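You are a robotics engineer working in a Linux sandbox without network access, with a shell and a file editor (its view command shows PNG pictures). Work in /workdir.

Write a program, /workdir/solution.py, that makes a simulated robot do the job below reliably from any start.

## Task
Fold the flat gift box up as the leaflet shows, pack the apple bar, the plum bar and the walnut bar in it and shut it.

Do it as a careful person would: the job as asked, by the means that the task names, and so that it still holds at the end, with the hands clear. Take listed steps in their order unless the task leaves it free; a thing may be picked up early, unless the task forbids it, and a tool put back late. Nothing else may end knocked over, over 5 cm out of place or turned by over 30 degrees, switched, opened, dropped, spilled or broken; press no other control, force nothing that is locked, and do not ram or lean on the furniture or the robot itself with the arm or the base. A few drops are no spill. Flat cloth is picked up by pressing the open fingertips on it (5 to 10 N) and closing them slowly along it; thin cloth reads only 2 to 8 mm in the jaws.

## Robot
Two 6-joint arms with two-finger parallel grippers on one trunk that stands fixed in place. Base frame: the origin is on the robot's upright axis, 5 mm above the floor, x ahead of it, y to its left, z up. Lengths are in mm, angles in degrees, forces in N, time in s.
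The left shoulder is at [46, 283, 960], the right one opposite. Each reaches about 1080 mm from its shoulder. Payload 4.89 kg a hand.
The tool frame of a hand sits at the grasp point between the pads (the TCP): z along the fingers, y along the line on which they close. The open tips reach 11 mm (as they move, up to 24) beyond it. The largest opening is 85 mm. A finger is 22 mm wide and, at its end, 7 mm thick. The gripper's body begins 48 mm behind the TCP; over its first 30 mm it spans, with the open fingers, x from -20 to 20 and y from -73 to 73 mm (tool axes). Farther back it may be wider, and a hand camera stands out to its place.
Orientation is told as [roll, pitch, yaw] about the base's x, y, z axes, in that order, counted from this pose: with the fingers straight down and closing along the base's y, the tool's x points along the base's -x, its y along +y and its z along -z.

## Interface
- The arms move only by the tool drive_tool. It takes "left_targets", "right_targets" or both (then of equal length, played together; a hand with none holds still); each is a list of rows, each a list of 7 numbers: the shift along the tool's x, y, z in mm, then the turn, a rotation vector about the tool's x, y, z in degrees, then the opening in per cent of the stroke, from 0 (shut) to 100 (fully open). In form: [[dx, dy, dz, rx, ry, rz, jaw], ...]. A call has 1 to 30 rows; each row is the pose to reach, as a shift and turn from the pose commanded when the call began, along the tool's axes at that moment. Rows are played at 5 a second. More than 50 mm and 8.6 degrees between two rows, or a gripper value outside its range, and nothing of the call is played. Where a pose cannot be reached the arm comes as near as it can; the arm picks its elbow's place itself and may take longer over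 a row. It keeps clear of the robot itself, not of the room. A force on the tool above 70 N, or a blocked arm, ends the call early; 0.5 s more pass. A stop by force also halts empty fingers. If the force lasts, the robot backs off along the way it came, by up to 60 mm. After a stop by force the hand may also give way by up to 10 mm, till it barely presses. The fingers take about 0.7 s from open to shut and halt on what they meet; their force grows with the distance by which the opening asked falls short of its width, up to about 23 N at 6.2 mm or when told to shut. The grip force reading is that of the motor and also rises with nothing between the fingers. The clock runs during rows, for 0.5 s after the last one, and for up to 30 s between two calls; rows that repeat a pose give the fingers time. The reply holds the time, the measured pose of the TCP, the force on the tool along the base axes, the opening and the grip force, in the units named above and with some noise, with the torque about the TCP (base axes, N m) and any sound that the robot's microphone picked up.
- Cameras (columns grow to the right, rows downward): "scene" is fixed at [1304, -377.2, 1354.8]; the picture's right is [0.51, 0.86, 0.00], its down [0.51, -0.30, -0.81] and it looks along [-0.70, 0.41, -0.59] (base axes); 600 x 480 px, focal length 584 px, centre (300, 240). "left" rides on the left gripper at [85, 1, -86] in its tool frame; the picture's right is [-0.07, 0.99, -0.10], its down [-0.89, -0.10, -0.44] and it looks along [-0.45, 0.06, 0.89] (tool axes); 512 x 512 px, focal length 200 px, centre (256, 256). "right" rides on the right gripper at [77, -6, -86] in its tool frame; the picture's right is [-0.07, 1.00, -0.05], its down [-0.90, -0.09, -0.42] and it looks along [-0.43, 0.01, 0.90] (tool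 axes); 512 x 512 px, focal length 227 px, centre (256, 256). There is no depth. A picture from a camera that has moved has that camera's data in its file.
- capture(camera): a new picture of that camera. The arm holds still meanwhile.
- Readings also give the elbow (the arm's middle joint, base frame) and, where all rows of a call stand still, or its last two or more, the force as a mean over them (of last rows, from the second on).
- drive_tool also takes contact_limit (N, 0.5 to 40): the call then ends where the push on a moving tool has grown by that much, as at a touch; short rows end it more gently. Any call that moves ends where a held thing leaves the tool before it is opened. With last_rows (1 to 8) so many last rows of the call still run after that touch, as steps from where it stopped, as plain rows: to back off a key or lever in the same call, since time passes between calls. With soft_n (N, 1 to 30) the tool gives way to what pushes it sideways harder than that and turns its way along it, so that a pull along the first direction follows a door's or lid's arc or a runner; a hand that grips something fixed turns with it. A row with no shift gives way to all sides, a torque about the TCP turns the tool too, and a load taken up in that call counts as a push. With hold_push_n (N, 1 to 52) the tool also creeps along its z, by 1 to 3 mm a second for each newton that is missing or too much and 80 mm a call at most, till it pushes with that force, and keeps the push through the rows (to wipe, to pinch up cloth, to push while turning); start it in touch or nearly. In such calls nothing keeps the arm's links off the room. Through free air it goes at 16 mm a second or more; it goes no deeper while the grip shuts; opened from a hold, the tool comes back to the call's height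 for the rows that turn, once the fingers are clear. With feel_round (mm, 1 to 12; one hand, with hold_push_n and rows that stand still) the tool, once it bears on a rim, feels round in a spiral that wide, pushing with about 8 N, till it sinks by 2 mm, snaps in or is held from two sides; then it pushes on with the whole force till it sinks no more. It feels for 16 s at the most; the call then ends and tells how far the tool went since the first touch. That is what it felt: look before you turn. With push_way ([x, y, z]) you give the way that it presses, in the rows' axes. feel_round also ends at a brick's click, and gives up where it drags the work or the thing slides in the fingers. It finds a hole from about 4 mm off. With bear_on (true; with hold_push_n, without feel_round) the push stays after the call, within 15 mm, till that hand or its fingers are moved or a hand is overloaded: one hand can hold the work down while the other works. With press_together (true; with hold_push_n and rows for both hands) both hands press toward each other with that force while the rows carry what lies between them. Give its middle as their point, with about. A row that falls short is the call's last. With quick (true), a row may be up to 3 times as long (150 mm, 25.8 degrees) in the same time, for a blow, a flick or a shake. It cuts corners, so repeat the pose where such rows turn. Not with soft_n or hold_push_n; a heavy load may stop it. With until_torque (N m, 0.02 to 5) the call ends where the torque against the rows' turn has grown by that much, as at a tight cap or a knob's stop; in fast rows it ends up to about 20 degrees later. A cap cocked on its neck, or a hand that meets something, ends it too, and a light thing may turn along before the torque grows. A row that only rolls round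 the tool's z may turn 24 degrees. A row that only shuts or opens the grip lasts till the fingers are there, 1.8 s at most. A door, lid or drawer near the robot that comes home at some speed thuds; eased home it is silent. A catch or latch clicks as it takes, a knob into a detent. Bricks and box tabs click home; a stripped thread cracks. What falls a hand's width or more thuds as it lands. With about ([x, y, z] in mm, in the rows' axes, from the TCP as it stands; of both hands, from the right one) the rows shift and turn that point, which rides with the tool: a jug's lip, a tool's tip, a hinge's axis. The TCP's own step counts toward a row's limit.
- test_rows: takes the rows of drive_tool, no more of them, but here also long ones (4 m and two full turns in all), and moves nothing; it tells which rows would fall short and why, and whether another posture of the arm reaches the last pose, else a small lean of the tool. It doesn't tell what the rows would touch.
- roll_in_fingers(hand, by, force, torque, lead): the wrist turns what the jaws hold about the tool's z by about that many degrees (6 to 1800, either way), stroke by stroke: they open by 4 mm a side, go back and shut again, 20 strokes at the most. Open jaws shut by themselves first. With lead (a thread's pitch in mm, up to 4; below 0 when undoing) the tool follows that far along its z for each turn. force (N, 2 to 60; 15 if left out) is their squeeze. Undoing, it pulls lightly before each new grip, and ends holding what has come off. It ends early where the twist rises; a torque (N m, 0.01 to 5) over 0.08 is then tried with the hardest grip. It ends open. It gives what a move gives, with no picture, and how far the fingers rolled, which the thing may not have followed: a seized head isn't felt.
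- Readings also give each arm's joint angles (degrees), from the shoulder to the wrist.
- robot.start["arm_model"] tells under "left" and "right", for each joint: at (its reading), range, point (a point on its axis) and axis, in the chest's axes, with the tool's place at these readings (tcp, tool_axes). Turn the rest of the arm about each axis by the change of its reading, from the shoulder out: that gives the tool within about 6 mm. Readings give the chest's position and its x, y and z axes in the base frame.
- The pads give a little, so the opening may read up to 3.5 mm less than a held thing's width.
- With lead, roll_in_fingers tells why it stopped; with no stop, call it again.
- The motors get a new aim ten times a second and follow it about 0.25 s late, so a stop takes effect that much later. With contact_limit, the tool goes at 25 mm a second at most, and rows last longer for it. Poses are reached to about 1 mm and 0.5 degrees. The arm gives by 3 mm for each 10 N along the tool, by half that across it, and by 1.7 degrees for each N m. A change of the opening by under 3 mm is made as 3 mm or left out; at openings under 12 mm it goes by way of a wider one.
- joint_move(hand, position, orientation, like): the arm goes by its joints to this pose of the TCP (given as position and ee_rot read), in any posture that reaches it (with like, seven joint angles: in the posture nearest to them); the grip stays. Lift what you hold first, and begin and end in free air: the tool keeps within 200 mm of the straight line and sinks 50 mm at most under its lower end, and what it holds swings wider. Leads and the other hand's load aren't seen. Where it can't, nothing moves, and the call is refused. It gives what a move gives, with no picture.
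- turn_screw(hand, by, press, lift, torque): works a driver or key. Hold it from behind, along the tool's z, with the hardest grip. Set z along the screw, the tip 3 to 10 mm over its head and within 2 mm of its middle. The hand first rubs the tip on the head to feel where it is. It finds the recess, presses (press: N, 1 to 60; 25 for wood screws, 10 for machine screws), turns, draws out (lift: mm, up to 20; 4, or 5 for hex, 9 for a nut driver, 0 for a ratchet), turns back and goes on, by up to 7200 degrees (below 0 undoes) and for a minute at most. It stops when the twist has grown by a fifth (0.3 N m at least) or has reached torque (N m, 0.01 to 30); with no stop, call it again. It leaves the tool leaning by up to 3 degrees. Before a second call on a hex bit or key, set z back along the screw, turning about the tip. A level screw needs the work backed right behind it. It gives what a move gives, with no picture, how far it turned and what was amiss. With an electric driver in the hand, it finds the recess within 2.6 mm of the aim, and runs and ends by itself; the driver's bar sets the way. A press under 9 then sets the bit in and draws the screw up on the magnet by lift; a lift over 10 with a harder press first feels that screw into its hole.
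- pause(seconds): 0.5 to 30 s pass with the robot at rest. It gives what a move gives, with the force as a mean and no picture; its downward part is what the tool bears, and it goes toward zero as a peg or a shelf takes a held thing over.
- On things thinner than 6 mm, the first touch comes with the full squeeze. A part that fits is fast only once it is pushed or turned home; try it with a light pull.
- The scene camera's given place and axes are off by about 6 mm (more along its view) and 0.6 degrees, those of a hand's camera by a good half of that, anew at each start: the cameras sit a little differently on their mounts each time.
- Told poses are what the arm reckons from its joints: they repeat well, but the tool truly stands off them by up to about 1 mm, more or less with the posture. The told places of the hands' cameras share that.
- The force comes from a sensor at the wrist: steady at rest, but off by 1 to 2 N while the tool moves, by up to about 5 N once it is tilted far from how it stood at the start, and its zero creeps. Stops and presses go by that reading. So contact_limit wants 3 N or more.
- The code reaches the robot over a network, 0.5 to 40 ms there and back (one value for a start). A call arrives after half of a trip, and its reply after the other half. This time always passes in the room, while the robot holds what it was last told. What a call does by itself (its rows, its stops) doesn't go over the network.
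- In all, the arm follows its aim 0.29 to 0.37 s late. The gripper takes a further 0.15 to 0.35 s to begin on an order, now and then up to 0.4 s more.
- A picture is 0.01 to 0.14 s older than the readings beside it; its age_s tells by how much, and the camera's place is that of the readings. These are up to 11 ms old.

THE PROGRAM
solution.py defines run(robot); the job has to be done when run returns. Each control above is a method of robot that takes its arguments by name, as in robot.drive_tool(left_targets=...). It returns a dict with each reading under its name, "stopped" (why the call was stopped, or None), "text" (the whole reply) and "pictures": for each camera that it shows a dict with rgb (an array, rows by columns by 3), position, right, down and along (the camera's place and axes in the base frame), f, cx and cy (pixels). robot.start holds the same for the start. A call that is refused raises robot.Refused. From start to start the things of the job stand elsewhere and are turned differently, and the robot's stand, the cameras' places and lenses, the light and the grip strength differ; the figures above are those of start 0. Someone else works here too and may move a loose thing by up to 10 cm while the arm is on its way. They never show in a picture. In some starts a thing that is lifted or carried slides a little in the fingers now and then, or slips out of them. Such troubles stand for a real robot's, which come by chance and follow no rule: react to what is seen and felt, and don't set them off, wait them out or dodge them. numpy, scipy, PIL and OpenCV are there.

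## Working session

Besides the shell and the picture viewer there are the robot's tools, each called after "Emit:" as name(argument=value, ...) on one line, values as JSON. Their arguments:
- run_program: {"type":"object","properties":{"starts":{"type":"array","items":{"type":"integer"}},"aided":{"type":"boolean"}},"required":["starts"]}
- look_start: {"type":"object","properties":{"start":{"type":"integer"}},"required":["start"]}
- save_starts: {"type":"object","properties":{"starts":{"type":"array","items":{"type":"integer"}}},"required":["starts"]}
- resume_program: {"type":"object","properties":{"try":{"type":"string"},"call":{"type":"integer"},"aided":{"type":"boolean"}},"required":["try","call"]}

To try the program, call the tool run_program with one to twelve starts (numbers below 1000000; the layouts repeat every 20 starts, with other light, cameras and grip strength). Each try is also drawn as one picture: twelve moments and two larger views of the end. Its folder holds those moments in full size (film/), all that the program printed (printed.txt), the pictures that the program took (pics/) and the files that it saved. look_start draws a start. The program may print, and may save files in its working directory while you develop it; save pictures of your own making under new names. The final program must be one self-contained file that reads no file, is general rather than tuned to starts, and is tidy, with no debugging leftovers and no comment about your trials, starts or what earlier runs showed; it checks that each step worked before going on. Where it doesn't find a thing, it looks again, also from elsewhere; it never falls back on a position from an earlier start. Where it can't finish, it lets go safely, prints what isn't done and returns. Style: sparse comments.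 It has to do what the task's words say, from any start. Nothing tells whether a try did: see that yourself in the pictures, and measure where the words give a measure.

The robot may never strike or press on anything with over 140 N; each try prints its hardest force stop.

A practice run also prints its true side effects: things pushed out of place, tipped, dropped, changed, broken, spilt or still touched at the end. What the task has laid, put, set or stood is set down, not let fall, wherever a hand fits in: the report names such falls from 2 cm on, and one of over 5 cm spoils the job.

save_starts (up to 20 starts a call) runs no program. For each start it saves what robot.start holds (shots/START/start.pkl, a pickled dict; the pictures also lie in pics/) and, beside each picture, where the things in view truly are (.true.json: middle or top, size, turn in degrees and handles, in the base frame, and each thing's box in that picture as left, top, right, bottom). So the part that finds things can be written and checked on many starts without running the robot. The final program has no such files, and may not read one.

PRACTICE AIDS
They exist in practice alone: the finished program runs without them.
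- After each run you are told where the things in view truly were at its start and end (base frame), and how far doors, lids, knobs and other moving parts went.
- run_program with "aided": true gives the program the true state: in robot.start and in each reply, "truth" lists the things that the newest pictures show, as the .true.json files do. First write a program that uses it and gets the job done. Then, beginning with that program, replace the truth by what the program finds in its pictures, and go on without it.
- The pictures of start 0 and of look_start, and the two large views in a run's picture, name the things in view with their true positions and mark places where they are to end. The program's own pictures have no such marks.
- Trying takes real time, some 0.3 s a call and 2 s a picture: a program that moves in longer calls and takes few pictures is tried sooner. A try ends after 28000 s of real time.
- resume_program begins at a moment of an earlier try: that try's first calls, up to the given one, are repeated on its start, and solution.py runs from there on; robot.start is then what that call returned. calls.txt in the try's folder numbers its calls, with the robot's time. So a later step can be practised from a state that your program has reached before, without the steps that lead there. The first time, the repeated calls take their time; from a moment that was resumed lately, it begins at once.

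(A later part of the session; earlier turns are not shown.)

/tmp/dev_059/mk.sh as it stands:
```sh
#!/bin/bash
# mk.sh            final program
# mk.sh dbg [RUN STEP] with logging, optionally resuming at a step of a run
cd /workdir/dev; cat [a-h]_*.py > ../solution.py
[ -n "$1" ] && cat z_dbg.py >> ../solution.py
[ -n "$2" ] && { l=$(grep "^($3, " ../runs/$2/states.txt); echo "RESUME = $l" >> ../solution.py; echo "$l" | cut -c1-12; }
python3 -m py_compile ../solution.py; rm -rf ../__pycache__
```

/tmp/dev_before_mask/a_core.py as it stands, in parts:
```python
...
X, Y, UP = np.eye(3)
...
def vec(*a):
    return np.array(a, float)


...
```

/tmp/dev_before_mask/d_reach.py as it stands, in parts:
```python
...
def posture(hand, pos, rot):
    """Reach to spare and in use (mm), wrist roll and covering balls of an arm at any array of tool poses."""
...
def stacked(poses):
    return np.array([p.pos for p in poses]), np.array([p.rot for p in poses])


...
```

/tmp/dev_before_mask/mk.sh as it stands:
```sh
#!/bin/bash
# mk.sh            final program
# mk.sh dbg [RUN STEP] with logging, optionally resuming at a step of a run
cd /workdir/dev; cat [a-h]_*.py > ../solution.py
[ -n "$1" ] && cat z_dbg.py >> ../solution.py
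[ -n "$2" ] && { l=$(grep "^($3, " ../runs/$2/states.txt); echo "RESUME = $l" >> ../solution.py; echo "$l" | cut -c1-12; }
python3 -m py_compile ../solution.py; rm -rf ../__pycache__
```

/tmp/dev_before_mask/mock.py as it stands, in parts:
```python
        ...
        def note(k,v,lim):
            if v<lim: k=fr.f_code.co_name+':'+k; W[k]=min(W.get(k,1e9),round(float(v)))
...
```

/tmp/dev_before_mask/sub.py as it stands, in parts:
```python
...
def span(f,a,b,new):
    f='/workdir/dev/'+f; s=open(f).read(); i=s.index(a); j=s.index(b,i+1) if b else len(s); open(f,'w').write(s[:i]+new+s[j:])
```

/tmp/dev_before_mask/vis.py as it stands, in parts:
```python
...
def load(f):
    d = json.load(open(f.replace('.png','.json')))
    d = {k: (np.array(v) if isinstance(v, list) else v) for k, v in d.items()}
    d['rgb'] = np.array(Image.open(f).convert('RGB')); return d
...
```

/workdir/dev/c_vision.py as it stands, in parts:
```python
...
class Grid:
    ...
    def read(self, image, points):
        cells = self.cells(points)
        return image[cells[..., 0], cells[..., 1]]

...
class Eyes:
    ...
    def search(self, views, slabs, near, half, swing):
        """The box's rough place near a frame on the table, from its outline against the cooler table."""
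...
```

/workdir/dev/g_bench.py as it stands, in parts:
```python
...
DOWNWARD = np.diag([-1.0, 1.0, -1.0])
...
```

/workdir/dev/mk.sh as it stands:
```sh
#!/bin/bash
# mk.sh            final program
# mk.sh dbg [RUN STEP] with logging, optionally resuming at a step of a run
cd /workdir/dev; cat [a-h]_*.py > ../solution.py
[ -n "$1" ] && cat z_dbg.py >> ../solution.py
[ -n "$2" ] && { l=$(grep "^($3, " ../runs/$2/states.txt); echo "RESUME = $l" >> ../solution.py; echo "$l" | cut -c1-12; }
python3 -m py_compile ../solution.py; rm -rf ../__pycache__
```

```bash
cd /workdir; for d in runs/0[5-7]*_*; do [ -f $d/log.txt ] && grep -h "passed its limit" $d/log.txt | sed "s|^|${d#runs/} |" | sed 's/stops so far.*stopped in/ /; s/(the readings.*//' | cut -c1-200; done; echo; grep " pry \| approach \|STEP [1-6]\|  survey" runs/072_start28005/log.txt | cut -c1-150
```

```text
052_start42 289 approach 456s r(-131.8,231.4,1.3) F(-0.1,3.7,-2.3) |   row 3 (right hand): the force on the tool passed its limit at 142 N 
052_start42 290 lift_off 456s l(14.5,197.5,8.3) F(0.5,-0.4,0.6) g45 | BW=2   row 1 (right hand): the force on the tool passed its limit at 73 N 
055_start42 9 run 461s r(-131.9,233.8,1.4) F(-0.8,3.6,-2.4) |   row 3 (right hand): the force on the tool passed its limit at 84 N 
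056_start42 22 run 516s r(-129.6,212.4,1.0) F(-0.2,-0.7,-0.2) |   row 15 (right hand): the force on the tool passed its limit at 115 N 
056_start42 23 run 516s r(-129.7,211.9,1.3) F(0.2,-0.7,0.4) |   row 1 (right hand): the force on the tool passed its limit at 101 N 
058_start42 23 run 555s r(-131.8,231.4,1.9) F(0.4,0.0,0.2) | B(-2,-1,6,0d,tilt2)   row 5 (right hand): the force on the tool passed its limit at 174 N 
058_start42 24 run 556s r(-131.6,232.2,3.3) F(1.6,-0.8,2.7) | B(-0,-3,6,0d,tilt2)   row 1 (right hand): the force on the tool passed its limit at 177 N 
058_start42 25 run 556s r(-131.6,231.5,1.2) F(0.4,2.1,3.5) | B(-0,-5,6,0d,tilt2)   row 1 (right hand): the force on the tool passed its limit at 118 N 
058_start42 61 run 756s r(-131.5,232.4,1.6) F(0.4,-0.7,0.9) | B(1,-9,6,1d,tilt2)   row 4 (right hand): the force on the tool passed its limit at 105 N 
059_start62 266 approach 431s r(-131.5,229.4,0.8) F(0.2,-1.0,1.0) | B(-4,-0,4,-0d,tilt1)   row 3 (right hand): the force on the tool passed its limit at 115 N 
059_start62 283 approach 447s r(-131.9,229.0,0.9) F(1.3,-1.1,-0.4) |   row 3 (right hand): the force on the tool passed its limit at 116 N 
059_start62 300 approach 464s r(-131.3,228.1,2.3) F(1.5,-3.0,3.3) |   row 3 (right hand): the force on the tool passed its limit at 136 N 
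059_start62 301 <genexpr> 464s r(-132.3,230.8,2.1) F(-1.2,3.1,-0.1) |   row 1 (right hand): the force on the tool passed its limit at 149 N 
059_start62 302 <genexpr> 465s r(-132.0,230.2,0.9) F(0.6,-2.2,0.5) | B(-4,-3,4,-2d,tilt1)   row 1 (right hand): the force on the tool passed its limit at 123 N 
072_start875002 247 pry 423s r(-14.9,348.9,0.2) F(-0.7,1.5,4.2) |   row 6 (right hand): the force on the tool passed its limit at 70 N 

   survey err(0'3,0'7,1'1,0'2){'scene': [-7.7, 0.8, -6.4, 0.7, 0.4, -0.0], 'left': [-0.2, -3.3, -4.2, -0.0, 0.1, 0.2], 'right': [-1.6, 3.5, -2.2, -0.2
STEP 1 23 folding the sides
85 pry 96s l(-144.1,-29.9,40.1) F(0.5,-0.5,0.3) |
86 approach 97s l(-144.5,-30.5,2.0) F(0.8,0.1,0.8) |
87 approach 98s l(-144.5,-29.9,0.2) F(-1.0,-1.4,5.7) |
88 pry 100s l(-137.2,-28.9,0.6) F(-18.9,-1.8,5.4) | B(3,2,2,0d)
89 pry 101s l(-136.8,-28.9,0.6) F(-21.9,-3.1,5.6) |
90 pry 105s l(-113.2,-29.5,32.9) F(-0.1,0.3,0.0) | B(5,2,2,0d) LS=1
105 pry 120s l(-144.9,-29.6,40.1) F(0.5,0.1,0.2) | B(0,2,2,-0d)
106 approach 121s l(-144.5,-29.5,2.6) F(0.8,-0.3,0.3) |
107 approach 122s l(-144.7,-29.9,0.6) F(-0.5,-1.7,5.5) |
108 pry 124s l(-136.4,-29.3,0.5) F(-18.8,-2.1,3.8) | B(4,2,2,1d)
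109 pry 125s l(-133.3,-28.9,0.7) F(-19.6,-1.6,2.5) | B(7,3,2,1d) LS=-0
110 pry 126s l(-133.2,-28.9,0.7) F(-23.2,-3.3,5.1) |
111 pry 130s l(-116.1,-28.8,37.7) F(-16.7,-1.7,13.8) | LS=50
130 pry 159s r(144.5,-0.9,40.3) F(0.1,-0.3,-0.2) |
131 approach 160s r(143.9,-0.2,1.8) F(-0.4,-0.4,-0.1) |
132 approach 161s r(143.7,0.0,0.8) F(-3.4,-2.0,8.3) |
133 pry 163s r(137.5,0.5,1.1) F(18.8,-0.7,0.5) | B(-3,1,2,-0d)
134 pry 164s r(137.4,0.6,1.5) F(23.9,2.1,-0.1) |
135 pry 168s r(119.2,0.7,39.0) F(15.4,-1.9,11.8) | RS=52
STEP 2 144 folding the ears
STEP 3 190 locking the front wall
200 pry 282s l(-0.3,-202.0,40.1) F(0.2,-0.1,0.8) |
201 approach 283s l(-0.2,-201.8,2.1) F(-0.1,-0.1,0.3) |
202 approach 284s l(0.3,-201.5,0.5) F(0.1,0.2,4.7) |
203 pry 286s l(0.1,-195.1,0.6) F(-2.0,-14.7,4.7) | B(1,3,2,0d)
204 pry 287s l(0.1,-193.7,0.5) F(-1.0,-15.0,4.3) |
205 pry 288s l(-0.1,-192.8,0.6) F(-2.9,-17.9,5.2) | B(1,5,2,0d)
206 pry 293s l(0.1,-163.3,45.0) F(-0.4,-6.5,7.3) | IW=58 WT=10
STEP 4 242 folding the back wall
STEP 5 275 folding the lid's wings and flap
276 pry 423s r(130.9,229.9,40.1) F(0.1,-0.1,-0.6) |
277 approach 424s r(131.7,230.4,0.8) F(-0.4,-0.2,0.1) |
278 approach 426s r(131.7,230.3,0.6) F(-2.3,-3.7,8.7) |
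279 pry 428s r(127.0,231.0,0.9) F(20.0,3.7,-0.2) |
280 pry 432s r(104.7,230.3,26.2) F(0.0,-0.2,0.0) | RW=3
295 pry 446s r(132.0,230.0,39.5) F(-0.1,0.3,0.4) |
296 approach 447s r(132.0,229.8,2.0) F(-0.3,0.1,0.1) |
297 approach 448s r(132.3,229.9,0.7) F(-0.4,-1.3,6.4) |
298 pry 450s r(126.5,230.4,1.9) F(21.3,3.1,0.6) | B(1,1,4,0d,tilt1) RW=4
299 pry 451s r(125.2,231.1,2.7) F(25.0,3.3,1.4) | RW=5
300 pry 456s r(108.4,231.0,32.4) F(14.3,0.4,11.5) | RW=56
309 pry 472s r(15.0,353.2,39.7) F(-0.2,-0.1,-0.3) |
310 approach 474s r(15.0,352.9,1.7) F(-0.0,0.3,-0.4) |
311 approach 475s r(15.1,353.2,0.8) F(0.5,-0.3,5.2) |
312 pry 477s r(17.0,345.7,3.4) F(4.2,21.0,-0.1) | B(1,-3,5,-1d,tilt2) FLAP=4
313 pry 481s r(15.1,326.1,27.0) F(0.1,0.1,-0.8) |
331 pry 501s r(14.9,353.1,40.6) F(-0.2,-0.4,-0.3) | B(2,-1,5,1d,tilt2)
332 approach 502s r(14.9,352.5,1.8) F(0.3,-0.2,0.0) |
333 approach 503s r(15.1,352.9,0.6) F(-0.9,-2.4,6.0) |
334 pry 506s r(16.6,344.7,3.3) F(2.2,19.9,0.6) | B(1,-4,5,-0d,tilt2) FLAP=7
335 pry 506s r(17.3,342.2,3.2) F(3.7,22.2,1.2) | B(0,-6,6,-0d,tilt2) BW=2
336 pry 507s r(17.6,340.9,3.5) F(4.2,22.9,1.5) |
337 pry 512s r(15.5,324.3,27.9) F(-0.1,5.0,1.7) | FLAP=57
356 pry 538s l(-131.9,229.2,40.4) F(-0.1,-0.8,0.7) | B(-2,1,6,-0d,tilt3)
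357 approach 539s l(-132.0,230.3,1.9) F(-0.0,-0.1,0.7) |
358 approach 541s l(-132.4,230.2,0.4) F(-2.3,-2.0,6.7) |
359 pry 543s l(-124.3,231.9,0.5) F(-16.6,1.0,3.3) |
360 pry 544s l(-122.1,232.8,0.4) F(-20.9,1.9,3.4) | B(1,2,6,-1d,tilt3)
361 pry 548s l(-105.8,231.0,27.9) F(-8.1,1.9,3.6) | LW=54
STEP 6 373 packing the apple bar
STEP 10 460 shutting the lid
```

```bash
cd /workdir; cat > /tmp/c.py <<'EOF'
exec(open('/workdir/dev/off.py').read())
rows=[]
for d in sorted(glob.glob('/workdir/runs/0[5-7]*_*')):
    run=os.path.basename(d)
    if not (os.path.exists(d+'/log.txt') and os.path.exists(d+'/states.txt')): continue
    L=open(d+'/log.txt').read().split('\n')
    P=sorted(glob.glob(d+'/pics/*.json')); P=[p for p in P if not p.endswith('true.json') and not os.path.basename(p).startswith('000')]
    caps=[i for i,l in enumerate(L) if ' cap ' in l]
    if len(caps)!=len(P): continue
    for i,l in enumerate(L):
        if ' approach ' in l and ' approach ' not in L[i-1]:
            h=re.search(r' ([lr])\(',l)[1]; name='left' if h=='l' else 'right'
            k=[k for k,c in enumerate(caps) if c>i and L[c].split(' cap ')[1].startswith(name)]
            if not k: continue
            k=k[0]; seg=L[i:caps[k]]
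            c=json.load(open(P[k])); c0=json.load(open(d+f'/pics/000_{name}.json'))
            A=lambda c:np.column_stack([c[x] for x in('right','down','along')])
            rot=A(c)@A(c0).T@DOWNWARD; pos=np.array(c['position'])-rot@vec(81,0,-86)-UP*40
            a=posture(name,pos,rot); stop=[re.search(r'limit at (\d+)',s)[1] for s in seg if 'limit at' in s]
            rows.append((float(a.span),run,name,re.search(r'\(.*?\)',l)[0],np.round(pos[:2]),stop))
rows.sort(key=lambda r:r[0])
print(len(rows))
for r in rows[:45]: print('%.0f'%r[0],*r[1:])
print([r for r in rows[45:] if r[-1]])
print(np.histogram([r[0] for r in rows],range(150,850,50)))
EOF
python3 /tmp/c.py; awk '{print $1,$2,$4}' runs/071_start140007/calls.txt | awk '{d=$2-p; p=$2; printf "%s:%s%.1f ", $1, substr($3,1,1), d}' | fold -w 220
```

```text
344
141 059_start62 right (-132.1,231.2,1.9) [ 285. -273.] ['116']
142 059_start62 right (-131.6,230.7,1.5) [ 285. -274.] ['136', '149', '123']
142 059_start62 right (-131.8,230.7,1.9) [ 284. -274.] ['115']
146 059_start62 right (-132.3,231.6,2.2) [ 288. -271.] []
246 060_start102 right (-15.3,352.6,2.1) [ 383. -247.] []
247 061_start122 right (-15.2,353.5,2.9) [ 345. -190.] []
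247 072_start875002 right (-14.8,353.1,2.1) [ 376. -235.] []
247 072_start875002 right (-15.1,353.5,1.6) [ 376. -234.] ['70']
249 052_start46 right (-131.8,231.5,1.8) [ 345. -183.] []
253 059_start66 right (-131.3,232.0,3.9) [ 347. -176.] []
254 060_start82 right (-14.8,353.4,2.3) [ 351. -185.] []
264 060_start82 right (-132.4,230.0,2.0) [ 435. -343.] []
266 051_start33 right (145.5,-1.5,2.4) [ 422. -288.] []
266 059_start53 right (144.6,0.1,1.2) [ 423. -285.] []
267 061_start122 right (-132.0,231.0,2.8) [ 439. -346.] []
279 060_start75 right (-0.0,-202.0,1.9) [ 392. -199.] []
295 061_start63 right (145.4,-0.5,2.8) [ 362. -137.] []
301 060_start86 right (-131.8,229.5,1.8) [ 393. -160.] []
305 052_start43 right (144.7,-0.6,2.0) [ 379. -142.] []
318 060_start102 right (-132.0,230.4,2.0) [ 496. -388.] []
322 072_start875002 right (-131.7,229.8,1.7) [ 497. -375.] []
331 051_start32 right (144.5,-0.3,2.2) [ 506. -395.] []
331 059_start38 right (144.3,-0.5,2.4) [ 501. -338.] []
333 061_start92 right (144.9,-0.9,2.7) [ 508. -388.] []
333 059_start52 right (144.7,-0.4,1.8) [ 508. -395.] []
339 060_start71 right (145.3,-0.1,1.9) [ 517. -444.] []
340 052_start46 left (14.9,353.4,0.1) [253.   4.] []
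340 061_start91 right (144.6,-0.7,2.3) [ 516. -454.] []
340 060_start72 right (145.2,-0.8,1.7) [ 515. -392.] []
343 059_start66 left (15.8,353.0,0.6) [250.   0.] []
344 052_start51 right (144.3,-1.0,2.1) [ 520. -451.] []
345 051_start31 right (144.5,-0.9,2.0) [ 521. -444.] []
352 060_start70 right (-0.1,-201.9,1.5) [ 506. -279.] []
353 061_start63 left (0.6,-201.4,2.1) [414. 113.] []
353 059_start58 right (144.3,-1.1,2.8) [ 521. -335.] []
355 052_start43 left (-0.0,-202.0,1.5) [423. 120.] []
355 052_start50 right (-0.5,-201.3,1.5) [ 507. -273.] []
359 052_start46 left (132.0,230.4,0.5) [411.  96.] []
360 059_start66 left (132.3,229.6,1.4) [409.  93.] []
376 061_start88 right (144.6,-0.5,1.9) [ 549. -366.] []
376 052_start48 right (144.5,-0.5,2.0) [ 549. -368.] []
377 060_start68 right (143.9,-0.6,2.2) [ 549. -367.] []
382 051_start33 right (-0.2,-201.6,2.4) [374. -35.] []
383 059_start53 right (-0.4,-201.6,1.7) [377. -35.] []
386 059_start62 left (131.8,230.0,1.4) [346.   8.] []
[(411.10203621228254, '052_start42', 'right', '(-131.5,230.8,1.8)', array([ 430., -480.]), ['142', '73'])]
(array([ 0,  5,  8, 15, 15, 29, 22, 32, 34, 58, 41, 34, 44]), array([150, 200, 250, 300, 350, 400, 450, 500, 550, 600, 650, 700, 750,
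       800]))
1:d4.9 2:d3.5 3:c0.1 4:c0.0 5:d3.3 6:d3.4 7:c0.0 8:c0.0 9:d2.3 10:d2.3 11:c0.1 12:c0.0 13:d2.3 14:d2.3 15:d0.9 16:d0.9 17:d0.9 18:d0.9 19:d0.9 20:d0.9 21:d0.9 22:d2.4 23:c0.0 24:c0.1 25:c0.0 26:d6.5 27:d2.2 28:c0.1 29:c0
.0 30:d1.6 31:d2.6 32:d1.1 33:c0.0 34:c0.1 35:d1.9 36:d1.1 37:d1.3 38:d2.5 39:d4.3 40:d1.1 41:c0.1 42:c0.0 43:c0.0 44:d5.9 45:p6.5 46:d3.3 47:c0.0 48:d1.7 49:d2.3 50:d2.2 51:c0.1 52:c0.0 53:d2.5 54:d1.7 55:d1.8 56:c0.0 5
7:c0.0 58:d1.9 59:d1.1 60:d1.3 61:d2.4 62:d1.0 63:c0.1 64:c0.0 65:c0.1 66:d2.0 67:d1.7 68:d2.3 69:c0.0 70:c0.1 71:d1.5 72:d2.4 73:d1.1 74:c0.0 75:c0.1 76:d2.8 77:d1.1 78:d1.3 79:d2.5 80:d4.3 81:d1.1 82:c0.0 83:c0.1 84:c0
.0 85:d5.8 86:p6.6 87:d2.3 88:c0.0 89:d1.7 90:d1.7 91:d2.3 92:c0.0 93:c0.1 94:d1.5 95:d2.4 96:d1.1 97:c0.1 98:c0.0 99:d2.4 100:d3.7 101:p3.6 102:d2.1 103:d2.8 104:d3.5 105:p3.6 106:d2.2 107:d1.9 108:d2.3 109:d1.8 110:d2.
2 111:d3.2 112:c0.0 113:c0.0 114:d1.5 115:d1.7 116:d1.8 117:c0.1 118:c0.0 119:d3.3 120:d3.8 121:p3.5 122:d2.1 123:d2.8 124:d3.5 125:p3.6 126:d2.1 127:d1.9 128:d2.3 129:d1.7 130:d2.2 131:d1.7 132:c0.0 133:c0.0 134:c0.1 13
5:d2.9 136:d2.2 137:c0.1 138:c0.0 139:d1.5 140:d1.7 141:d1.8 142:c0.0 143:c0.1 144:d4.8 145:d1.1 146:d1.3 147:d3.1 148:d1.1 149:d5.0 150:d1.1 151:c0.0 152:c0.0 153:c0.1 154:d3.9 155:d2.9 156:d3.1 157:d3.9 158:p3.6 159:d1
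.7 160:c0.0 161:c0.0 162:c0.1 163:d2.7 164:d1.9 165:d6.8 166:d4.1 167:d0.9 168:d3.0 169:d2.4 170:d2.7 171:d0.9 172:d0.9 173:d0.9 174:d1.1 175:d1.2 176:d1.1 177:d0.9 178:d1.7 179:d1.5 180:p2.6 181:d1.1 182:d2.0 183:d2.2 1
84:d2.2 185:c0.1 186:c0.0 187:c0.1 188:d4.4 189:d3.6 190:c0.1 191:c0.0 192:c0.0 193:d8.3 194:d5.3 195:c0.0 196:c0.0 197:d1.6 198:d2.6 199:d1.8 200:c0.0 201:c0.1 202:d5.8 203:d1.4 204:d1.5 205:d4.5 206:p2.5 207:d4.5 208:p
3.5 209:d1.7 210:d1.1 211:d3.9 212:d1.1 213:d1.3 214:d1.1 215:d1.1 216:d1.3 217:d1.1 218:d2.9 219:d0.9 220:d4.3 221:d1.0 222:c0.0 223:c0.1 224:c0.0 225:d5.3 226:p3.5 227:d2.3 228:c0.1 229:d3.6 230:d1.1 231:d1.4 232:d2.3 
233:d4.3 234:d0.9 235:c0.0 236:c0.1 237:c0.0 238:d5.3 239:p3.5 240:d2.1 241:c0.0 242:d1.7 243:d2.3 244:d4.8 245:c0.0 246:c0.0 247:d1.6 248:d1.7 249:d1.1 250:c0.0 251:c0.0 252:d2.8 253:d1.1 254:d1.3 255:d3.1 256:d0.9 257:
d4.3 258:d0.9 259:c0.0 260:c0.0 261:c0.1 262:d5.2 263:p3.6 264:d2.3 265:c0.0 266:d1.7 267:d4.7 268:d3.4 269:c0.0 270:d1.7 271:d2.9 272:d1.5 273:d3.6 274:c0.0 275:c0.1 276:d1.7 277:d1.5 278:d1.5 279:d1.3 280:d1.7 281:c0.0
 282:d2.5 283:d2.1 284:d2.3 285:d1.3 286:c0.0 287:c0.0 288:d4.6 289:d5.3 290:c0.1 291:d1.6 292:d2.9 293:d1.5 294:d1.8 295:d1.4 296:d1.9 297:c0.0 298:d2.0 299:c0.1 300:d1.5 301:d3.0 302:d1.9 303:d1.7 304:d1.1 305:d1.7 306
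:c0.0 307:d4.7 308:d5.2 309:c0.0 310:d4.6 311:d6.2 312:d0.9 313:d0.9 314:d0.9 315:d1.1 316:c0.0 317:c0.1 318:d2.1 319:c0.0 320:d3.8 321:c0.0 322:d1.6 323:d3.0 324:d1.5 325:d3.4 326:c0.0 327:c0.1 328:d1.7 329:d1.5 330:d1.
9 331:d1.3 332:d1.5 333:c0.0 334:d2.5 335:d2.1 336:d2.3 337:d1.3 338:c0.0 339:c0.0 340:d5.0 341:c0.0 342:d1.6 343:d2.9 344:d2.4 345:d3.9 346:c0.0 347:c0.0 348:d1.7 349:d1.6 350:d1.5 351:d1.3 352:d1.5 353:c0.0 354:d4.3 35
5:c0.1 356:c0.0 357:c0.0 358:d6.8 359:c0.0 360:c0.0 361:d1.5 362:d1.7 363:d2.5 364:d1.7 365:d1.2 366:c0.0 367:c0.0 368:d4.6 369:d3.8 370:c0.0 371:c0.1 372:d1.1 373:d1.3 374:d1.1 375:d0.9 376:d1.9 377:d3.1 378:p3.5 379:d1
.8 380:d1.6 381:d1.2 382:d4.4 383:d4.3 384:d1.7 385:d0.9 386:d2.3 387:d4.2 388:c0.0 389:c0.1 390:d1.5 391:d2.3 392:d2.3 393:d2.3 394:d1.1 395:d1.1 396:d4.1 397:c0.0 398:c0.1 399:c0.0 400:d1.8 401:d2.8 402:d1.5 403:d2.1 4
04:d1.9 405:d1.5 406:d2.5 407:p4.6 408:d1.3 409:d2.6 410:p3.5 411:d1.6 412:d3.7 413:c0.0 414:c0.0 415:c0.1 416:d2.0 417:d1.4 418:d1.7 419:d1.3 420:d3.9 421:d3.6 
```

```bash
cd /workdir; cat dev/mock.py; printf 'def run(robot):\n    print([l[:300] for l in robot.start["text"].split("\\n") if "stop" in l or "force" in l])\n' > solution.py
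```

```text
import sys, pickle, time; sys.path.insert(0,'/workdir/dev')
from vis import truth
for f in ('a_core','b_blank','c_vision','d_reach','e_motion','f_poses','g_bench','h_job'): exec(compile(open(f'/workdir/dev/{f}.py').read(),f,'exec'))
cv2.setNumThreads(1)
def one(i):
    T=truth(i); b=T['flat gift box']; z=b['foot_top_z'][0]; L=T['leaflet']; Lf=Frame((*L['centre'][:2],z),L['yaw']).sub((0,-96,0))
    class R: start=pickle.load(open(f'/workdir/shots/{i}/start.pkl','rb')); Refused=KeyError
    j=Job(R); A=j.arms; W={}; tm=[0]; j.find_blank()
    bars={n:Bar(Frame((*T[n+' bar']['centre'][:2],z),T[n+' bar']['yaw']),*T[n+' bar']['size'][:2],True) for n in BAR_HUES}
    def play(chunk,options):
        fr=sys._getframe(1)
        while fr.f_code.co_filename not in('h_job','g_bench') or fr.f_code.co_name in('go','fly','travel','go_both'): fr=fr.f_back
        n=len(next(iter(chunk.values()))); tm[0]+=n*.2+.5
        P={h:posture(h,*stacked(chunk.get(h,[A.aim[h]]*n))) for h in A.aim}
        def note(k,v,lim):
            if v<lim: k=fr.f_code.co_name+':'+k; W[k]=min(W.get(k,1e9),round(float(v)))
        for h in chunk:
            note(h[0]+'R',P[h].spare.min(),14); note(h[0]+'roll',170-np.abs(P[h].roll).max(),0); note(h[0]+'L',(leaflet_gap(Lf,P[h].balls)-P[h].radii).min(),18); A.aim[h]=chunk[h][-1]
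            if len(sys.argv)>1 and P[h].spare.min()<0: print(i,fr.f_back.f_code.co_name,fr.f_lineno,h,'R row',P[h].spare.argmin(),n,j.box.local(chunk[h][P[h].spare.argmin()].pos).round())
            g=leaflet_gap(Lf,P[h].balls)-P[h].radii
            if len(sys.argv)>1 and g.min()<5: r,k=np.unravel_index(g.argmin(),g.shape); print(i,fr.f_code.co_name,fr.f_lineno,h,'row',r,n,'ball',k,g.min().round(),j.box.local(chunk[h][r].pos).round(),Lf.local(P[h].balls[r,k]).round())
        g=arms_gap(P['left'],P['right'])
        if len(sys.argv)>1 and g.min()<3: print(i,fr.f_code.co_name,fr.f_lineno,'A row',g.argmin(),n,g.min().round(),[(h,j.box.local(c[g.argmin()].pos).round()) for h,c in chunk.items()])
        note('A',arms_gap(P['left'],P['right']).min(),3)
        A.heard+='click click'; return True
    A.reply['stopped']=None; A.play=play; A.wait=lambda s:tm.__setitem__(0,tm[0]+s); A.force=lambda h:np.random.randn(3)*30; A.tip=lambda h:A.aim[h].pos+A.aim[h].rot[:,2]*24
    A.press=lambda h,w,f,*a:(tm.__setitem__(0,tm[0]+2),f)[1]; A.measured=lambda h:A.aim[h]._replace(gap=34)
    j.find_blank=lambda:None; j.map_table=lambda:None; j.look=lambda *a:[]; j.track=lambda *a,**k:0
    E=j.eyes; E.fit=lambda *a,**k:Frame((*b['centre'][:2],z),b['yaw']); E.agreement=lambda *a:1; j.shows=lambda *a:0
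    def spot(n,*a):
        j.bars[n]=bars[n]._replace(frame=j.slot()) if sys._getframe(1).f_code.co_name=='in_slot' else bars[n]
        return j.bars[n]
    j.spot_bar=spot; G=[]; tk=j.take
    j.take=lambda g,*a:(G.append(f'{g.hand.name[0]}{g.tilt}/{g.point}'),tk(g,*a))[1]
    bp=j.best_place
    def best(*a):
        t0=time.process_time(); f,l=bp(*a); G.append('%.0fs'%(time.process_time()-t0)); G.append('(%.0f %.0f %.0f %s)'%(*(f.origin-j.box.origin)[:2],f.yaw-j.box.yaw,l.name[0]))
        if a[0] is lid_pairs and 0:
            S=folded(j.folds); rim=rim_points(S,5); tray=rim[rim[:,2]>20]
            sw=np.vstack([Frame(j.box.origin+t*(f.origin-j.box.origin),j.box.yaw+t*(f.yaw-j.box.yaw)).world(rim) for t in np.linspace(0,1,9)])
            G.append('tray%.0f swept%.0f wing%.0f'%(min(bar_gap(b,f.world(tray)*(1,1,0)+UP*z).min() for b in bars.values()),min(bar_gap(b,sw).min() for b in bars.values()),
              min(max(min(bar_gap(b,finger_points(f.place(h.wing(v).beside()))).min() for b in bars.values()) for v in (-30,-15,0,15,30)) for h in j.hands)))
        return f,l
    j.best_place=best
    for _,s in j.steps(): s()
    j.stand_clear()
    pass
    return f'{i} '+' '.join(G)+' '+' '.join(f'{k}={v}' for k,v in W.items())
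from multiprocessing import Pool
with Pool(2) as p: print('\n'.join(p.map(one,list(map(int,sys.argv[1:])) or range(20))))
```

Emit:
resume_program(try="071_start140007", call=179)

```text
start 140007: the program ran to its end; ended at 303 s after 0 calls; force stops 1, the hardest at 70 N; side effects: orchard box roll is still touched; picture: runs/073_start140007/film.png
truly, at the start (base frame, mm): flat gift box middle [564.0, -34.0, 741.0], turned -103.0 degrees; apple bar middle [587.0, 174.0, 748.0], turned 2.0 degrees; flat gift box inside top [566.0, -34.0, 742.0], turned -103.0 degrees; plum bar middle [746.0, 202.0, 748.0], turned -117.0 degrees; walnut bar middle [494.0, 213.0, 748.0], turned 25.0 degrees; leaflet middle [554.0, 384.0, 872.0], turned 13.0 degrees; flat gift box right side middle [541.0, -137.0, 741.0], turned to 0.0 degrees (shut 90.0, open 0.0); flat gift box right back ear middle [648.0, -161.0, 741.0], turned to 0.0 degrees (shut 90.0, open 0.0); flat gift box right front ear middle [431.0, -112.0, 741.0], turned to -0.0 degrees (shut 90.0, open 0.0); flat gift box back wall middle [672.0, -58.0, 741.0], turned to -0.0 degrees (shut 90.0, open 0.0); flat gift box front wall middle [456.0, -9.0, 741.0], turned to -0.0 degrees (shut 90.0, open 0.0); flat gift box wall top middle [429.0, -3.0, 741.0], turned to -0.0 degrees (shut 90.0, open 0.0); flat gift box left side middle [587.0, 69.0, 741.0], turned to 0.0 degrees (shut 90.0, open 0.0); flat gift box inner wall middle [403.0, 3.0, 741.0], turned to 0.0 degrees (shut 90.0, open 0.0); flat gift box left back ear middle [695.0, 45.0, 741.0], turned to 0.0 degrees (shut 90.0, open 0.0); flat gift box left front ear middle [477.0, 94.0, 741.0], turned to -0.0 degrees (shut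 90.0, open 0.0)
truly, at the end (base frame, mm): flat gift box middle [572.0, -38.0, 741.0], turned -103.0 degrees; apple bar middle [587.0, 174.0, 748.0], turned 2.0 degrees; flat gift box inside top [574.0, -38.0, 742.0], turned -103.0 degrees; plum bar middle [746.0, 202.0, 748.0], turned -117.0 degrees; walnut bar middle [494.0, 213.0, 748.0], turned 25.0 degrees; flat gift box right front ear middle [480.0, -70.0, 765.0], turned to 90.2 degrees (shut 90.0, open 0.0); flat gift box wall top middle [492.0, -19.0, 789.0], turned to 91.5 degrees (shut 90.0, open 0.0); flat gift box front wall middle [488.0, -18.0, 765.0], turned to 90.6 degrees (shut 90.0, open 0.0); flat gift box inner wall middle [495.0, -20.0, 765.0], turned to 88.9 degrees (shut 90.0, open 0.0); flat gift box left front ear middle [503.0, 32.0, 765.0], turned to 90.2 degrees (shut 90.0, open 0.0); flat gift box left side middle [590.0, 42.0, 765.0], turned to 90.6 degrees (shut 90.0, open 0.0); flat gift box right side middle [554.0, -117.0, 765.0], turned to 90.3 degrees (shut 90.0, open 0.0); flat gift box right back ear middle [640.0, -109.0, 765.0], turned to 92.3 degrees (shut 90.0, open 0.0); flat gift box left back ear middle [665.0, -3.0, 765.0], turned to 92.0 degrees (shut 90.0, open 0.0); flat gift box back wall middle [680.0, -62.0, 741.0], turned to -0.0 degrees (shut 90.0, open 0.0); flat gift box lid middle [783.0, -86.0, 741.0], turned to 0.0 degrees (shut 90.0, open 0.0)
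truly, parts that move: flat gift box right side turns from 90 (shut) to 0 (open) degrees: 0 at the start, 0 to 155.7 on the way, 90.3 at the end; flat gift box right back ear turns from 90 (shut) to 0 (open) degrees: 0 at the start, -61.9 to 161.7 on the way, 92.3 at the end; flat gift box right front ear turns from 90 (shut) to 0 (open) degrees: -0 at the start, -61.9 to 152 on the way, 90.2 at the end; flat gift box back wall turns from 90 (shut) to 0 (open) degrees: -0 at the start, -0.1 to 0.1 on the way, -0 at the end; flat gift box front wall turns from 90 (shut) to 0 (open) degrees: -0 at the start, -0 to 90.6 on the way, 90.6 at the end; flat gift box wall top turns from 90 (shut) to 0 (open) degrees: -0 at the start, -0 to 91.5 on the way, 91.5 at the end; flat gift box left side turns from 90 (shut) to 0 (open) degrees: 0 at the start, 0 to 154.6 on the way, 90.6 at the end; flat gift box inner wall turns from 90 (shut) to 0 (open) degrees: 0 at the start, 0 to 124.8 on the way, 88.9 at the end
['left_wrist_force: [-8.8, 3.6, 53.4]', 'left_grasp_force: 28.7', 'right_wrist_force: [0.2, 0.5, -0.2]', 'right_grasp_force: 0.0', 'stops so far: 1, the hardest at 70 N']
```

```bash
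cd /workdir; dev/mk.sh; wc -l solution.py
```

```text
1587 solution.py
```

```bash
cd /workdir; grep -h "lock_tabs" runs/072_start140007/log.txt | cut -c1-200; echo; echo "max |F| in lock_tabs per run"; python3 - <<'EOF'
import glob,re,numpy as np
o=[]
for f in sorted(glob.glob('/workdir/runs/0[67]*_*/log.txt')):
    F=[np.linalg.norm(eval(m)) for l in open(f) if ' lock_tabs ' in l for m in re.findall(r'F(\([^)]*\))',l)]
    if F:o.append(round(max(F)))
print(sorted(o))
EOF
printf 'def run(robot):\n    print([l[:300] for l in robot.start["text"].split("\\n") if "stop" in l or "force" in l])\n' > solution.py
```

```text
152 lock_tabs 271s l(-47.7,-83.4,64.3) F(0.3,-1.2,1.4) | WT=60 IW=119
153 lock_tabs 272s l(-47.6,-83.7,62.3) F(-0.1,-0.9,1.7) |
154 lock_tabs 273s l(-47.6,-83.8,59.1) F(0.2,-0.5,2.1) |
155 lock_tabs 274s l(-47.7,-83.8,57.8) F(0.0,-1.5,5.6) |
156 lock_tabs 274s l(-47.7,-83.8,57.5) F(0.1,-1.9,8.7) |
157 lock_tabs 276s l(-47.6,-83.5,56.9) F(0.2,-3.3,17.4) | WT=66 IW=113
158 lock_tabs 276s l(-47.6,-83.3,56.6) F(0.0,-4.2,18.6) | WT=70 IW=110
159 lock_tabs 278s l(-47.3,-82.9,55.5) F(0.0,-7.5,30.7) | WT=79 IW=101 heard: click, click
160 lock_tabs 279s l(-47.4,-82.9,55.5) F(1.0,-5.6,31.4) |
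161 lock_tabs 281s r(23.4,-82.8,21.9) F(0.3,0.1,-0.4) g30 |
162 lock_tabs 283s l(-47.4,-82.3,54.9) F(2.5,-7.1,52.4) | WT=91 IW=90
163 lock_tabs 285s l(-47.4,-82.2,54.9) F(2.4,-6.9,52.2) r(23.7,-83.1,22.0) F(0.4,0.2,0.0) g30 | IW=89
164 lock_tabs 286s l(-48.0,-84.7,83.8) F(0.5,-1.1,0.2) | FW=89
165 lock_tabs 287s r(23.5,-83.7,80.0) F(0.2,0.5,-0.2) g30 |

max |F| in lock_tabs per run
[43, 43, 44, 47, 49, 50, 50, 51, 51, 52, 52, 53, 54, 55, 56, 57, 57, 57, 59, 59, 60, 61]
```

Emit:
resume_program(try="071_start140007", call=178)

```text
start 140007: the program ran to its end; ended at 301 s after 0 calls; force stops 1, the hardest at 70 N; side effects: orchard box roll is still touched; picture: runs/074_start140007/film.png
truly, at the start (base frame, mm): flat gift box middle [564.0, -34.0, 741.0], turned -103.0 degrees; apple bar middle [587.0, 174.0, 748.0], turned 2.0 degrees; flat gift box inside top [566.0, -34.0, 742.0], turned -103.0 degrees; plum bar middle [746.0, 202.0, 748.0], turned -117.0 degrees; walnut bar middle [494.0, 213.0, 748.0], turned 25.0 degrees; leaflet middle [554.0, 384.0, 872.0], turned 13.0 degrees; flat gift box right side middle [541.0, -137.0, 741.0], turned to 0.0 degrees (shut 90.0, open 0.0); flat gift box right back ear middle [648.0, -161.0, 741.0], turned to 0.0 degrees (shut 90.0, open 0.0); flat gift box right front ear middle [431.0, -112.0, 741.0], turned to -0.0 degrees (shut 90.0, open 0.0); flat gift box back wall middle [672.0, -58.0, 741.0], turned to -0.0 degrees (shut 90.0, open 0.0); flat gift box front wall middle [456.0, -9.0, 741.0], turned to -0.0 degrees (shut 90.0, open 0.0); flat gift box wall top middle [429.0, -3.0, 741.0], turned to -0.0 degrees (shut 90.0, open 0.0); flat gift box left side middle [587.0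, 69.0, 741.0], turned to 0.0 degrees (shut 90.0, open 0.0); flat gift box inner wall middle [403.0, 3.0, 741.0], turned to 0.0 degrees (shut 90.0, open 0.0); flat gift box left back ear middle [695.0, 45.0, 741.0], turned to 0.0 degrees (shut 90.0, open 0.0); flat gift box left front ear middle [477.0, 94.0, 741.0], turned to -0.0 degrees (shut 90.0, open 0.0)
truly, at the end (base frame, mm): flat gift box middle [572.0, -38.0, 741.0], turned -103.0 degrees; apple bar middle [587.0, 174.0, 748.0], turned 2.0 degrees; flat gift box inside top [574.0, -38.0, 742.0], turned -103.0 degrees; plum bar middle [746.0, 202.0, 748.0], turned -117.0 degrees; walnut bar middle [494.0, 213.0, 748.0], turned 25.0 degrees; flat gift box right front ear middle [480.0, -70.0, 765.0], turned to 90.1 degrees (shut 90.0, open 0.0); flat gift box wall top middle [492.0, -19.0, 790.0], turned to 79.5 degrees (shut 90.0, open 0.0); flat gift box inner wall middle [495.0, -20.0, 766.0], turned to 100.8 degrees (shut 90.0, open 0.0); flat gift box front wall middle [488.0, -18.0, 765.0], turned to 90.6 degrees (shut 90.0, open 0.0); flat gift box left front ear middle [503.0, 32.0, 765.0], turned to 90.1 degrees (shut 90.0, open 0.0); flat gift box right side middle [554.0, -117.0, 765.0], turned to 90.3 degrees (shut 90.0, open 0.0); flat gift box left side middle [590.0, 42.0, 765.0], turned to 90.6 degrees (shut 90.0, open 0.0); flat gift box right back ear middle [640.0, -109.0, 765.0], turned to 92.3 degrees (shut 90.0, open 0.0); flat gift box left back ear middle [665.0, -3.0, 765.0], turned to 92.0 degrees (shut 90.0, open 0.0); flat gift box back wall middle [680.0, -62.0, 741.0], turned to -0.0 degrees (shut 90.0, open 0.0); flat gift box lid middle [783.0, -86.0, 741.0], turned to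 0.0 degrees (shut 90.0, open 0.0)
truly, parts that move: flat gift box right side turns from 90 (shut) to 0 (open) degrees: 0 at the start, 0 to 155.7 on the way, 90.3 at the end; flat gift box right back ear turns from 90 (shut) to 0 (open) degrees: 0 at the start, -61.9 to 161.7 on the way, 92.3 at the end; flat gift box right front ear turns from 90 (shut) to 0 (open) degrees: -0 at the start, -61.9 to 152 on the way, 90.1 at the end; flat gift box back wall turns from 90 (shut) to 0 (open) degrees: -0 at the start, -0.1 to 0.1 on the way, -0 at the end; flat gift box front wall turns from 90 (shut) to 0 (open) degrees: -0 at the start, -0 to 90.6 on the way, 90.6 at the end; flat gift box wall top turns from 90 (shut) to 0 (open) degrees: -0 at the start, -0 to 79.5 on the way, 79.5 at the end; flat gift box left side turns from 90 (shut) to 0 (open) degrees: 0 at the start, 0 to 154.6 on the way, 90.6 at the end; flat gift box inner wall turns from 90 (shut) to 0 (open) degrees: 0 at the start, 0 to 124.8 on the way, 100.8 at the end
['left_wrist_force: [-4.4, -0.1, 30.5]', 'left_mean force: [-4.49, -0.25, 30.45]', 'left_grasp_force: 28.2', 'right_wrist_force: [0.0, 0.1, -0.2]', 'right_mean force: [1.42, 0.18, 0.06]', 'right_grasp_force: 0.1', 'stops so far: 1, the hardest at 70 N']
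```

```bash
cd /workdir; dev/mk.sh; wc -l solution.py
```

```text
1587 solution.py
```

```bash
cd /workdir; printf 'def run(robot):\n    print(robot.start["text"][:1500])\n' > solution.py; grep " pry \| approach " runs/072_start140007/log.txt | head -14 | cut -c1-150
```

```text
36 pry 48s r(144.4,-0.9,40.1) F(-0.2,0.5,0.0) |
37 approach 49s r(144.3,-0.8,2.3) F(-0.0,0.2,-0.1) |
38 approach 50s r(144.7,-0.7,0.3) F(3.1,-0.5,6.6) |
39 pry 52s r(138.0,-0.6,0.7) F(21.4,0.6,4.3) | B(-2,2,2,-0d)
40 pry 57s r(120.2,-0.4,37.4) F(18.0,-2.3,13.2) | RS=50
59 pry 88s l(-143.7,-0.7,40.5) F(0.2,-0.8,0.9) |
60 approach 90s l(-144.2,-0.8,2.6) F(0.1,-0.5,1.8) |
61 approach 91s l(-143.9,-1.2,0.2) F(1.3,-3.9,8.2) |
62 pry 93s l(-138.6,-0.4,0.8) F(-23.1,-0.3,3.1) |
63 pry 98s l(-119.7,0.1,38.9) F(-15.6,-2.5,13.6) | B(2,2,2,-0d) LS=53
127 pry 216s r(-0.6,-201.8,39.8) F(-0.3,0.1,-0.4) |
128 approach 217s r(-0.5,-202.2,2.5) F(-0.5,0.3,-0.2) |
129 approach 218s r(-0.9,-201.5,0.4) F(0.2,-2.3,7.4) |
130 pry 221s r(0.1,-194.3,0.6) F(0.4,-14.3,4.5) | B(0,5,2,1d)
```

Emit:
resume_program(try="071_start140007", call=61)

```text
start 140007: the program ran to its end; ended at 94 s after 0 calls; force stops 1, the hardest at 70 N; side effects: orchard box is still touched; picture: runs/075_start140007/film.png
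truly, at the start (base frame, mm): flat gift box middle [564.0, -34.0, 741.0], turned -103.0 degrees; apple bar middle [587.0, 174.0, 748.0], turned 2.0 degrees; flat gift box inside top [566.0, -34.0, 742.0], turned -103.0 degrees; plum bar middle [746.0, 202.0, 748.0], turned -117.0 degrees; walnut bar middle [494.0, 213.0, 748.0], turned 25.0 degrees; leaflet middle [554.0, 384.0, 872.0], turned 13.0 degrees; flat gift box right side middle [541.0, -137.0, 741.0], turned to 0.0 degrees (shut 90.0, open 0.0); flat gift box right back ear middle [648.0, -161.0, 741.0], turned to 0.0 degrees (shut 90.0, open 0.0); flat gift box right front ear middle [431.0, -112.0, 741.0], turned to -0.0 degrees (shut 90.0, open 0.0); flat gift box back wall middle [672.0, -58.0, 741.0], turned to -0.0 degrees (shut 90.0, open 0.0); flat gift box front wall middle [456.0, -9.0, 741.0], turned to -0.0 degrees (shut 90.0, open 0.0); flat gift box wall top middle [429.0, -3.0, 741.0], turned to -0.0 degrees (shut 90.0, open 0.0); flat gift box left side middle [587.0, 69.0, 741.0], turned to 0.0 degrees (shut 90.0, open 0.0); flat gift box inner wall middle [403.0, 3.0, 741.0], turned to 0.0 degrees (shut 90.0, open 0.0); flat gift box left back ear middle [695.0, 45.0, 741.0], turned to 0.0 degrees (shut 90.0, open 0.0); flat gift box left front ear middle [477.0, 94.0, 741.0], turned to -0.0 degrees (shut 90.0, open 0.0)
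truly, at the end (base frame, mm): flat gift box middle [565.0, -34.0, 741.0], turned -103.0 degrees; apple bar middle [587.0, 174.0, 748.0], turned 2.0 degrees; flat gift box inside top [567.0, -34.0, 742.0], turned -103.0 degrees; plum bar middle [746.0, 202.0, 748.0], turned -117.0 degrees; walnut bar middle [494.0, 213.0, 748.0], turned 25.0 degrees; flat gift box left side middle [589.0, 69.0, 741.0], turned to 0.0 degrees (shut 90.0, open 0.0); flat gift box right side middle [547.0, -113.0, 765.0], turned to 90.8 degrees (shut 90.0, open 0.0); flat gift box front wall middle [457.0, -9.0, 741.0], turned to 0.0 degrees (shut 90.0, open 0.0); flat gift box back wall middle [673.0, -58.0, 741.0], turned to 0.0 degrees (shut 90.0, open 0.0); flat gift box left front ear middle [479.0, 94.0, 741.0], turned to 0.1 degrees (shut 90.0, open 0.0); flat gift box left back ear middle [696.0, 45.0, 741.0], turned to 0.0 degrees (shut 90.0, open 0.0); flat gift box right back ear middle [647.0, -150.0, 765.0], turned to -32.4 degrees (shut 90.0, open 0.0); flat gift box right front ear middle [439.0, -104.0, 765.0], turned to -32.4 degrees (shut 90.0, open 0.0); flat gift box wall top middle [431.0, -3.0, 741.0], turned to -0.0 degrees (shut 90.0, open 0.0); flat gift box inner wall middle [404.0, 3.0, 741.0], turned to -0.0 degrees (shut 90.0, open 0.0); flat gift box lid middle [776.0, -82.0, 741.0], turned to -0.0 degrees (shut 90.0, open 0.0)
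truly, parts that move: flat gift box right side turns from 90 (shut) to 0 (open) degrees: 0 at the start, 0 to 155.7 on the way, 90.8 at the end; flat gift box right back ear turns from 90 (shut) to 0 (open) degrees: 0 at the start, -61.9 to 0.1 on the way, -32.4 at the end; flat gift box right front ear turns from 90 (shut) to 0 (open) degrees: -0 at the start, -61.9 to 0.1 on the way, -32.4 at the end; flat gift box back wall turns from 90 (shut) to 0 (open) degrees: -0 at the start, -0 to -0 on the way, 0 at the end; flat gift box front wall turns from 90 (shut) to 0 (open) degrees: -0 at the start, -0 to 0.1 on the way, 0 at the end; flat gift box wall top turns from 90 (shut) to 0 (open) degrees: -0 at the start, -0 to -0 on the way, -0 at the end; flat gift box left side turns from 90 (shut) to 0 (open) degrees: 0 at the start, 0 to 0 on the way, 0 at the end; flat gift box inner wall turns from 90 (shut) to 0 (open) degrees: 0 at the start, 0 to 0 on the way, -0 at the end
time_s: 94.5
left_position: [594.5, 104.3, 762.9]
left_ee_rot: [0.0, 1.1, -102.8]
left_wrist_force: [-0.6, 0.2, 0.4]
left_ft_torque: [-0.01, -0.09, 0.0]
left_finger_gap: 0.0
left_grasp_force: 31.2
left_joint angles: [18.5, 36.4, 0.0, 102.9, 139.1, 91.1, -84.2]
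left_elbow: [296.8, 333.1, 1301.8]
right_position: [559.6, -56.7, 766.9]
right_ee_rot: [0.3, -24.9, 76.8]
right_wrist_force: [-0.8, -1.4, 3.8]
right_ft_torque: [-0.1, -0.05, -0.04]
right_finger_gap: 44.1
right_grasp_force: 0.4
right_joint angles: [14.7, 34.8, 0.0, 116.5, 163.2, 67.9, -59.9]
right_elbow: [293.1, -352.0, 1308.9]
left joints allow a turn about the tool's z of: [90.0, -260.0]
chest position: [0.2, 0.0, 960.1]
chest axes: [[1.0, 0.0, 0.0], [0.0, 1.0, -0.0001], [0.0, 0.0001, 1.0]]
stops so far: 1, the hardest at 70 N
stopped in row 8 (right hand): the force on the tool passed its limit at 70 N (the readings are from after the stop); the commanded pose is now the measured one
```

```bash
cd /workdir; dev/mk.sh; wc -l solution.py
```

```text
1587 solution.py
```

```bash
cd /workdir; python3 - <<'EOF'
s=open('dev/mock.py').read()
s=s.replace("j.find_blank=lambda:None;","j.view=lambda *a:None; E0=j.eyes; E0.learn_tones=lambda *a:None; j.find_blank=lambda:None;")
s=s.replace("        for h in chunk:\n            note(","        for h in chunk:\n            low=stacked(chunk[h])[0][:,2]<z+25\n            if low.any(): note(h[0]+'S',P[h].span[low].min(),320)\n            note(",1)
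s=s.replace("exec(compile(open(f'/workdir/dev/{f}.py').read(),f,'exec'))","exec(compile(open(f'/workdir/dev/{f}.py').read().replace('arm.span, 250','arm.span, '+os.environ.get('SPAN','250')),f,'exec'))").replace("import sys, pickle","import os, sys, pickle")
open('dev/mock.py','w').write(s)
EOF
SPAN=250 python3 dev/mock.py > /tmp/m250.txt 2>&1; SPAN=310 python3 dev/mock.py > /tmp/m310.txt 2>&1; cat /tmp/m250.txt | cut -c1-330; echo; diff <(sed 's/ [0-9]s / /g' /tmp/m250.txt) <(sed 's/ [0-9]s / /g' /tmp/m310.txt) | grep '^>' | cut -c1-330
```

```text
0 0s (0 0 0 l) 2s (-60 -40 -10 r) r0/0 l0/0 r0/0 3s (0 0 0 r) 
1 0s (0 0 0 l) 3s (-120 -20 10 l) r0/0 l-12/0 r0/0 3s (0 0 0 l) 
2 0s (-40 -20 0 r) 0s (0 0 0 r) 2s (160 0 0 r) r0/0 r0/0 r0/0 4s (-180 20 -10 l) attempt:rS=262
3 0s (0 0 0 l) 2s (0 0 30 r) l0/0 r0/0 l0/0 3s (0 0 0 r) attempt:rS=308
4 0s (-40 0 0 l) 0s (0 0 0 l) 3s (-100 0 0 r) r0/0 r-24/-12 r0/0 3s (0 0 -20 r) 
5 0s (160 -20 0 r) 0s (0 0 0 r) 3s (-120 -20 0 r) r0/0 r0/0 r0/0 4s (0 0 -30 r) bend_ears:lL=11 attempt:rS=277
6 0s (-20 20 0 r) 0s (0 0 0 r) 2s (0 0 0 r) r12/0 r0/0 r0/0 3s (0 0 0 l) attempt:rS=303
7 0s (0 0 0 r) 2s (0 0 0 r) r0/0 l0/0 r0/0 3s (-40 -20 10 r) 
8 0s (200 0 0 l) 0s (0 0 0 l) 2s (-140 80 -10 r) r0/0 r0/0 2s (80 -80 10 r) bend_ears:lR=10 bend_ears:lL=7
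9 0s (0 0 0 l) 3s (-100 0 0 r) r0/0 r0/0 r12/12 3s (0 0 -10 r) 
10 0s (0 0 0 r) 2s (-140 -60 -20 r) r-12/0 r0/0 r0/0 2s (0 0 10 l) 
11 0s (0 20 0 l) 0s (0 0 0 l) 2s (-40 -40 30 r) r0/0 r0/0 r-12/0 2s (0 40 -40 r) survey:lL=3
12 0s (-60 0 0 l) 0s (0 0 0 l) 2s (-40 -60 30 r) r0/0 r0/0 r0/0 2s (0 20 -30 r) 
13 0s (0 0 0 r) 2s (0 0 30 r) r0/0 r0/0 r0/0 3s (0 0 0 r) attempt:rS=270
14 0s (0 0 0 l) 2s (-80 20 10 r) r0/0 r0/0 r0/0 2s (0 0 0 r) survey:lL=12
15 0s (160 -40 0 l) 0s (0 0 0 l) 3s (0 0 0 l) r0/0 r0/0 4s (0 0 10 l) survey:lL=0 pry:lR=13 attempt:lR=10 fold_up:lR=12 hold:lR=12
16 0s (0 0 0 l) 3s (-100 -20 -10 r) r0/0 r0/0 l12/0 3s (0 0 0 r) 
17 0s (0 0 0 l) 2s (-60 -20 0 r) r0/0 r12/0 r0/0 3s (0 0 0 r) 
18 0s (0 -20 0 l) 0s (0 0 0 l) 2s (0 0 10 r) r0/0 r0/0 r0/0 3s (0 0 0 r) survey:lL=-13
19 0s (0 0 0 r) 3s (-80 0 -20 r) r0/0 r0/0 l-24/12 3s (-40 -40 10 r) survey:lL=17

> 2 (-40 -20 0 r) (0 0 0 r) (80 0 30 l) r0/0 r0/0 r0/0 (-100 20 -40 l) fold_back:lL=10 pry:A=-17 approach:A=0 attempt:A=-19 fold_up:A=-36 let_go:A=-14 hold:A=-1
> 5 (180 0 0 r) (0 0 0 r) (-140 -40 0 r) r0/0 r0/0 r0/0 (0 0 -30 r) bend_ears:lL=0 attempt:rS=303
> 13 (60 20 0 r) (0 0 0 r) (-20 0 40 r) l0/0 r0/0 r0/0 (0 0 0 r) 
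```

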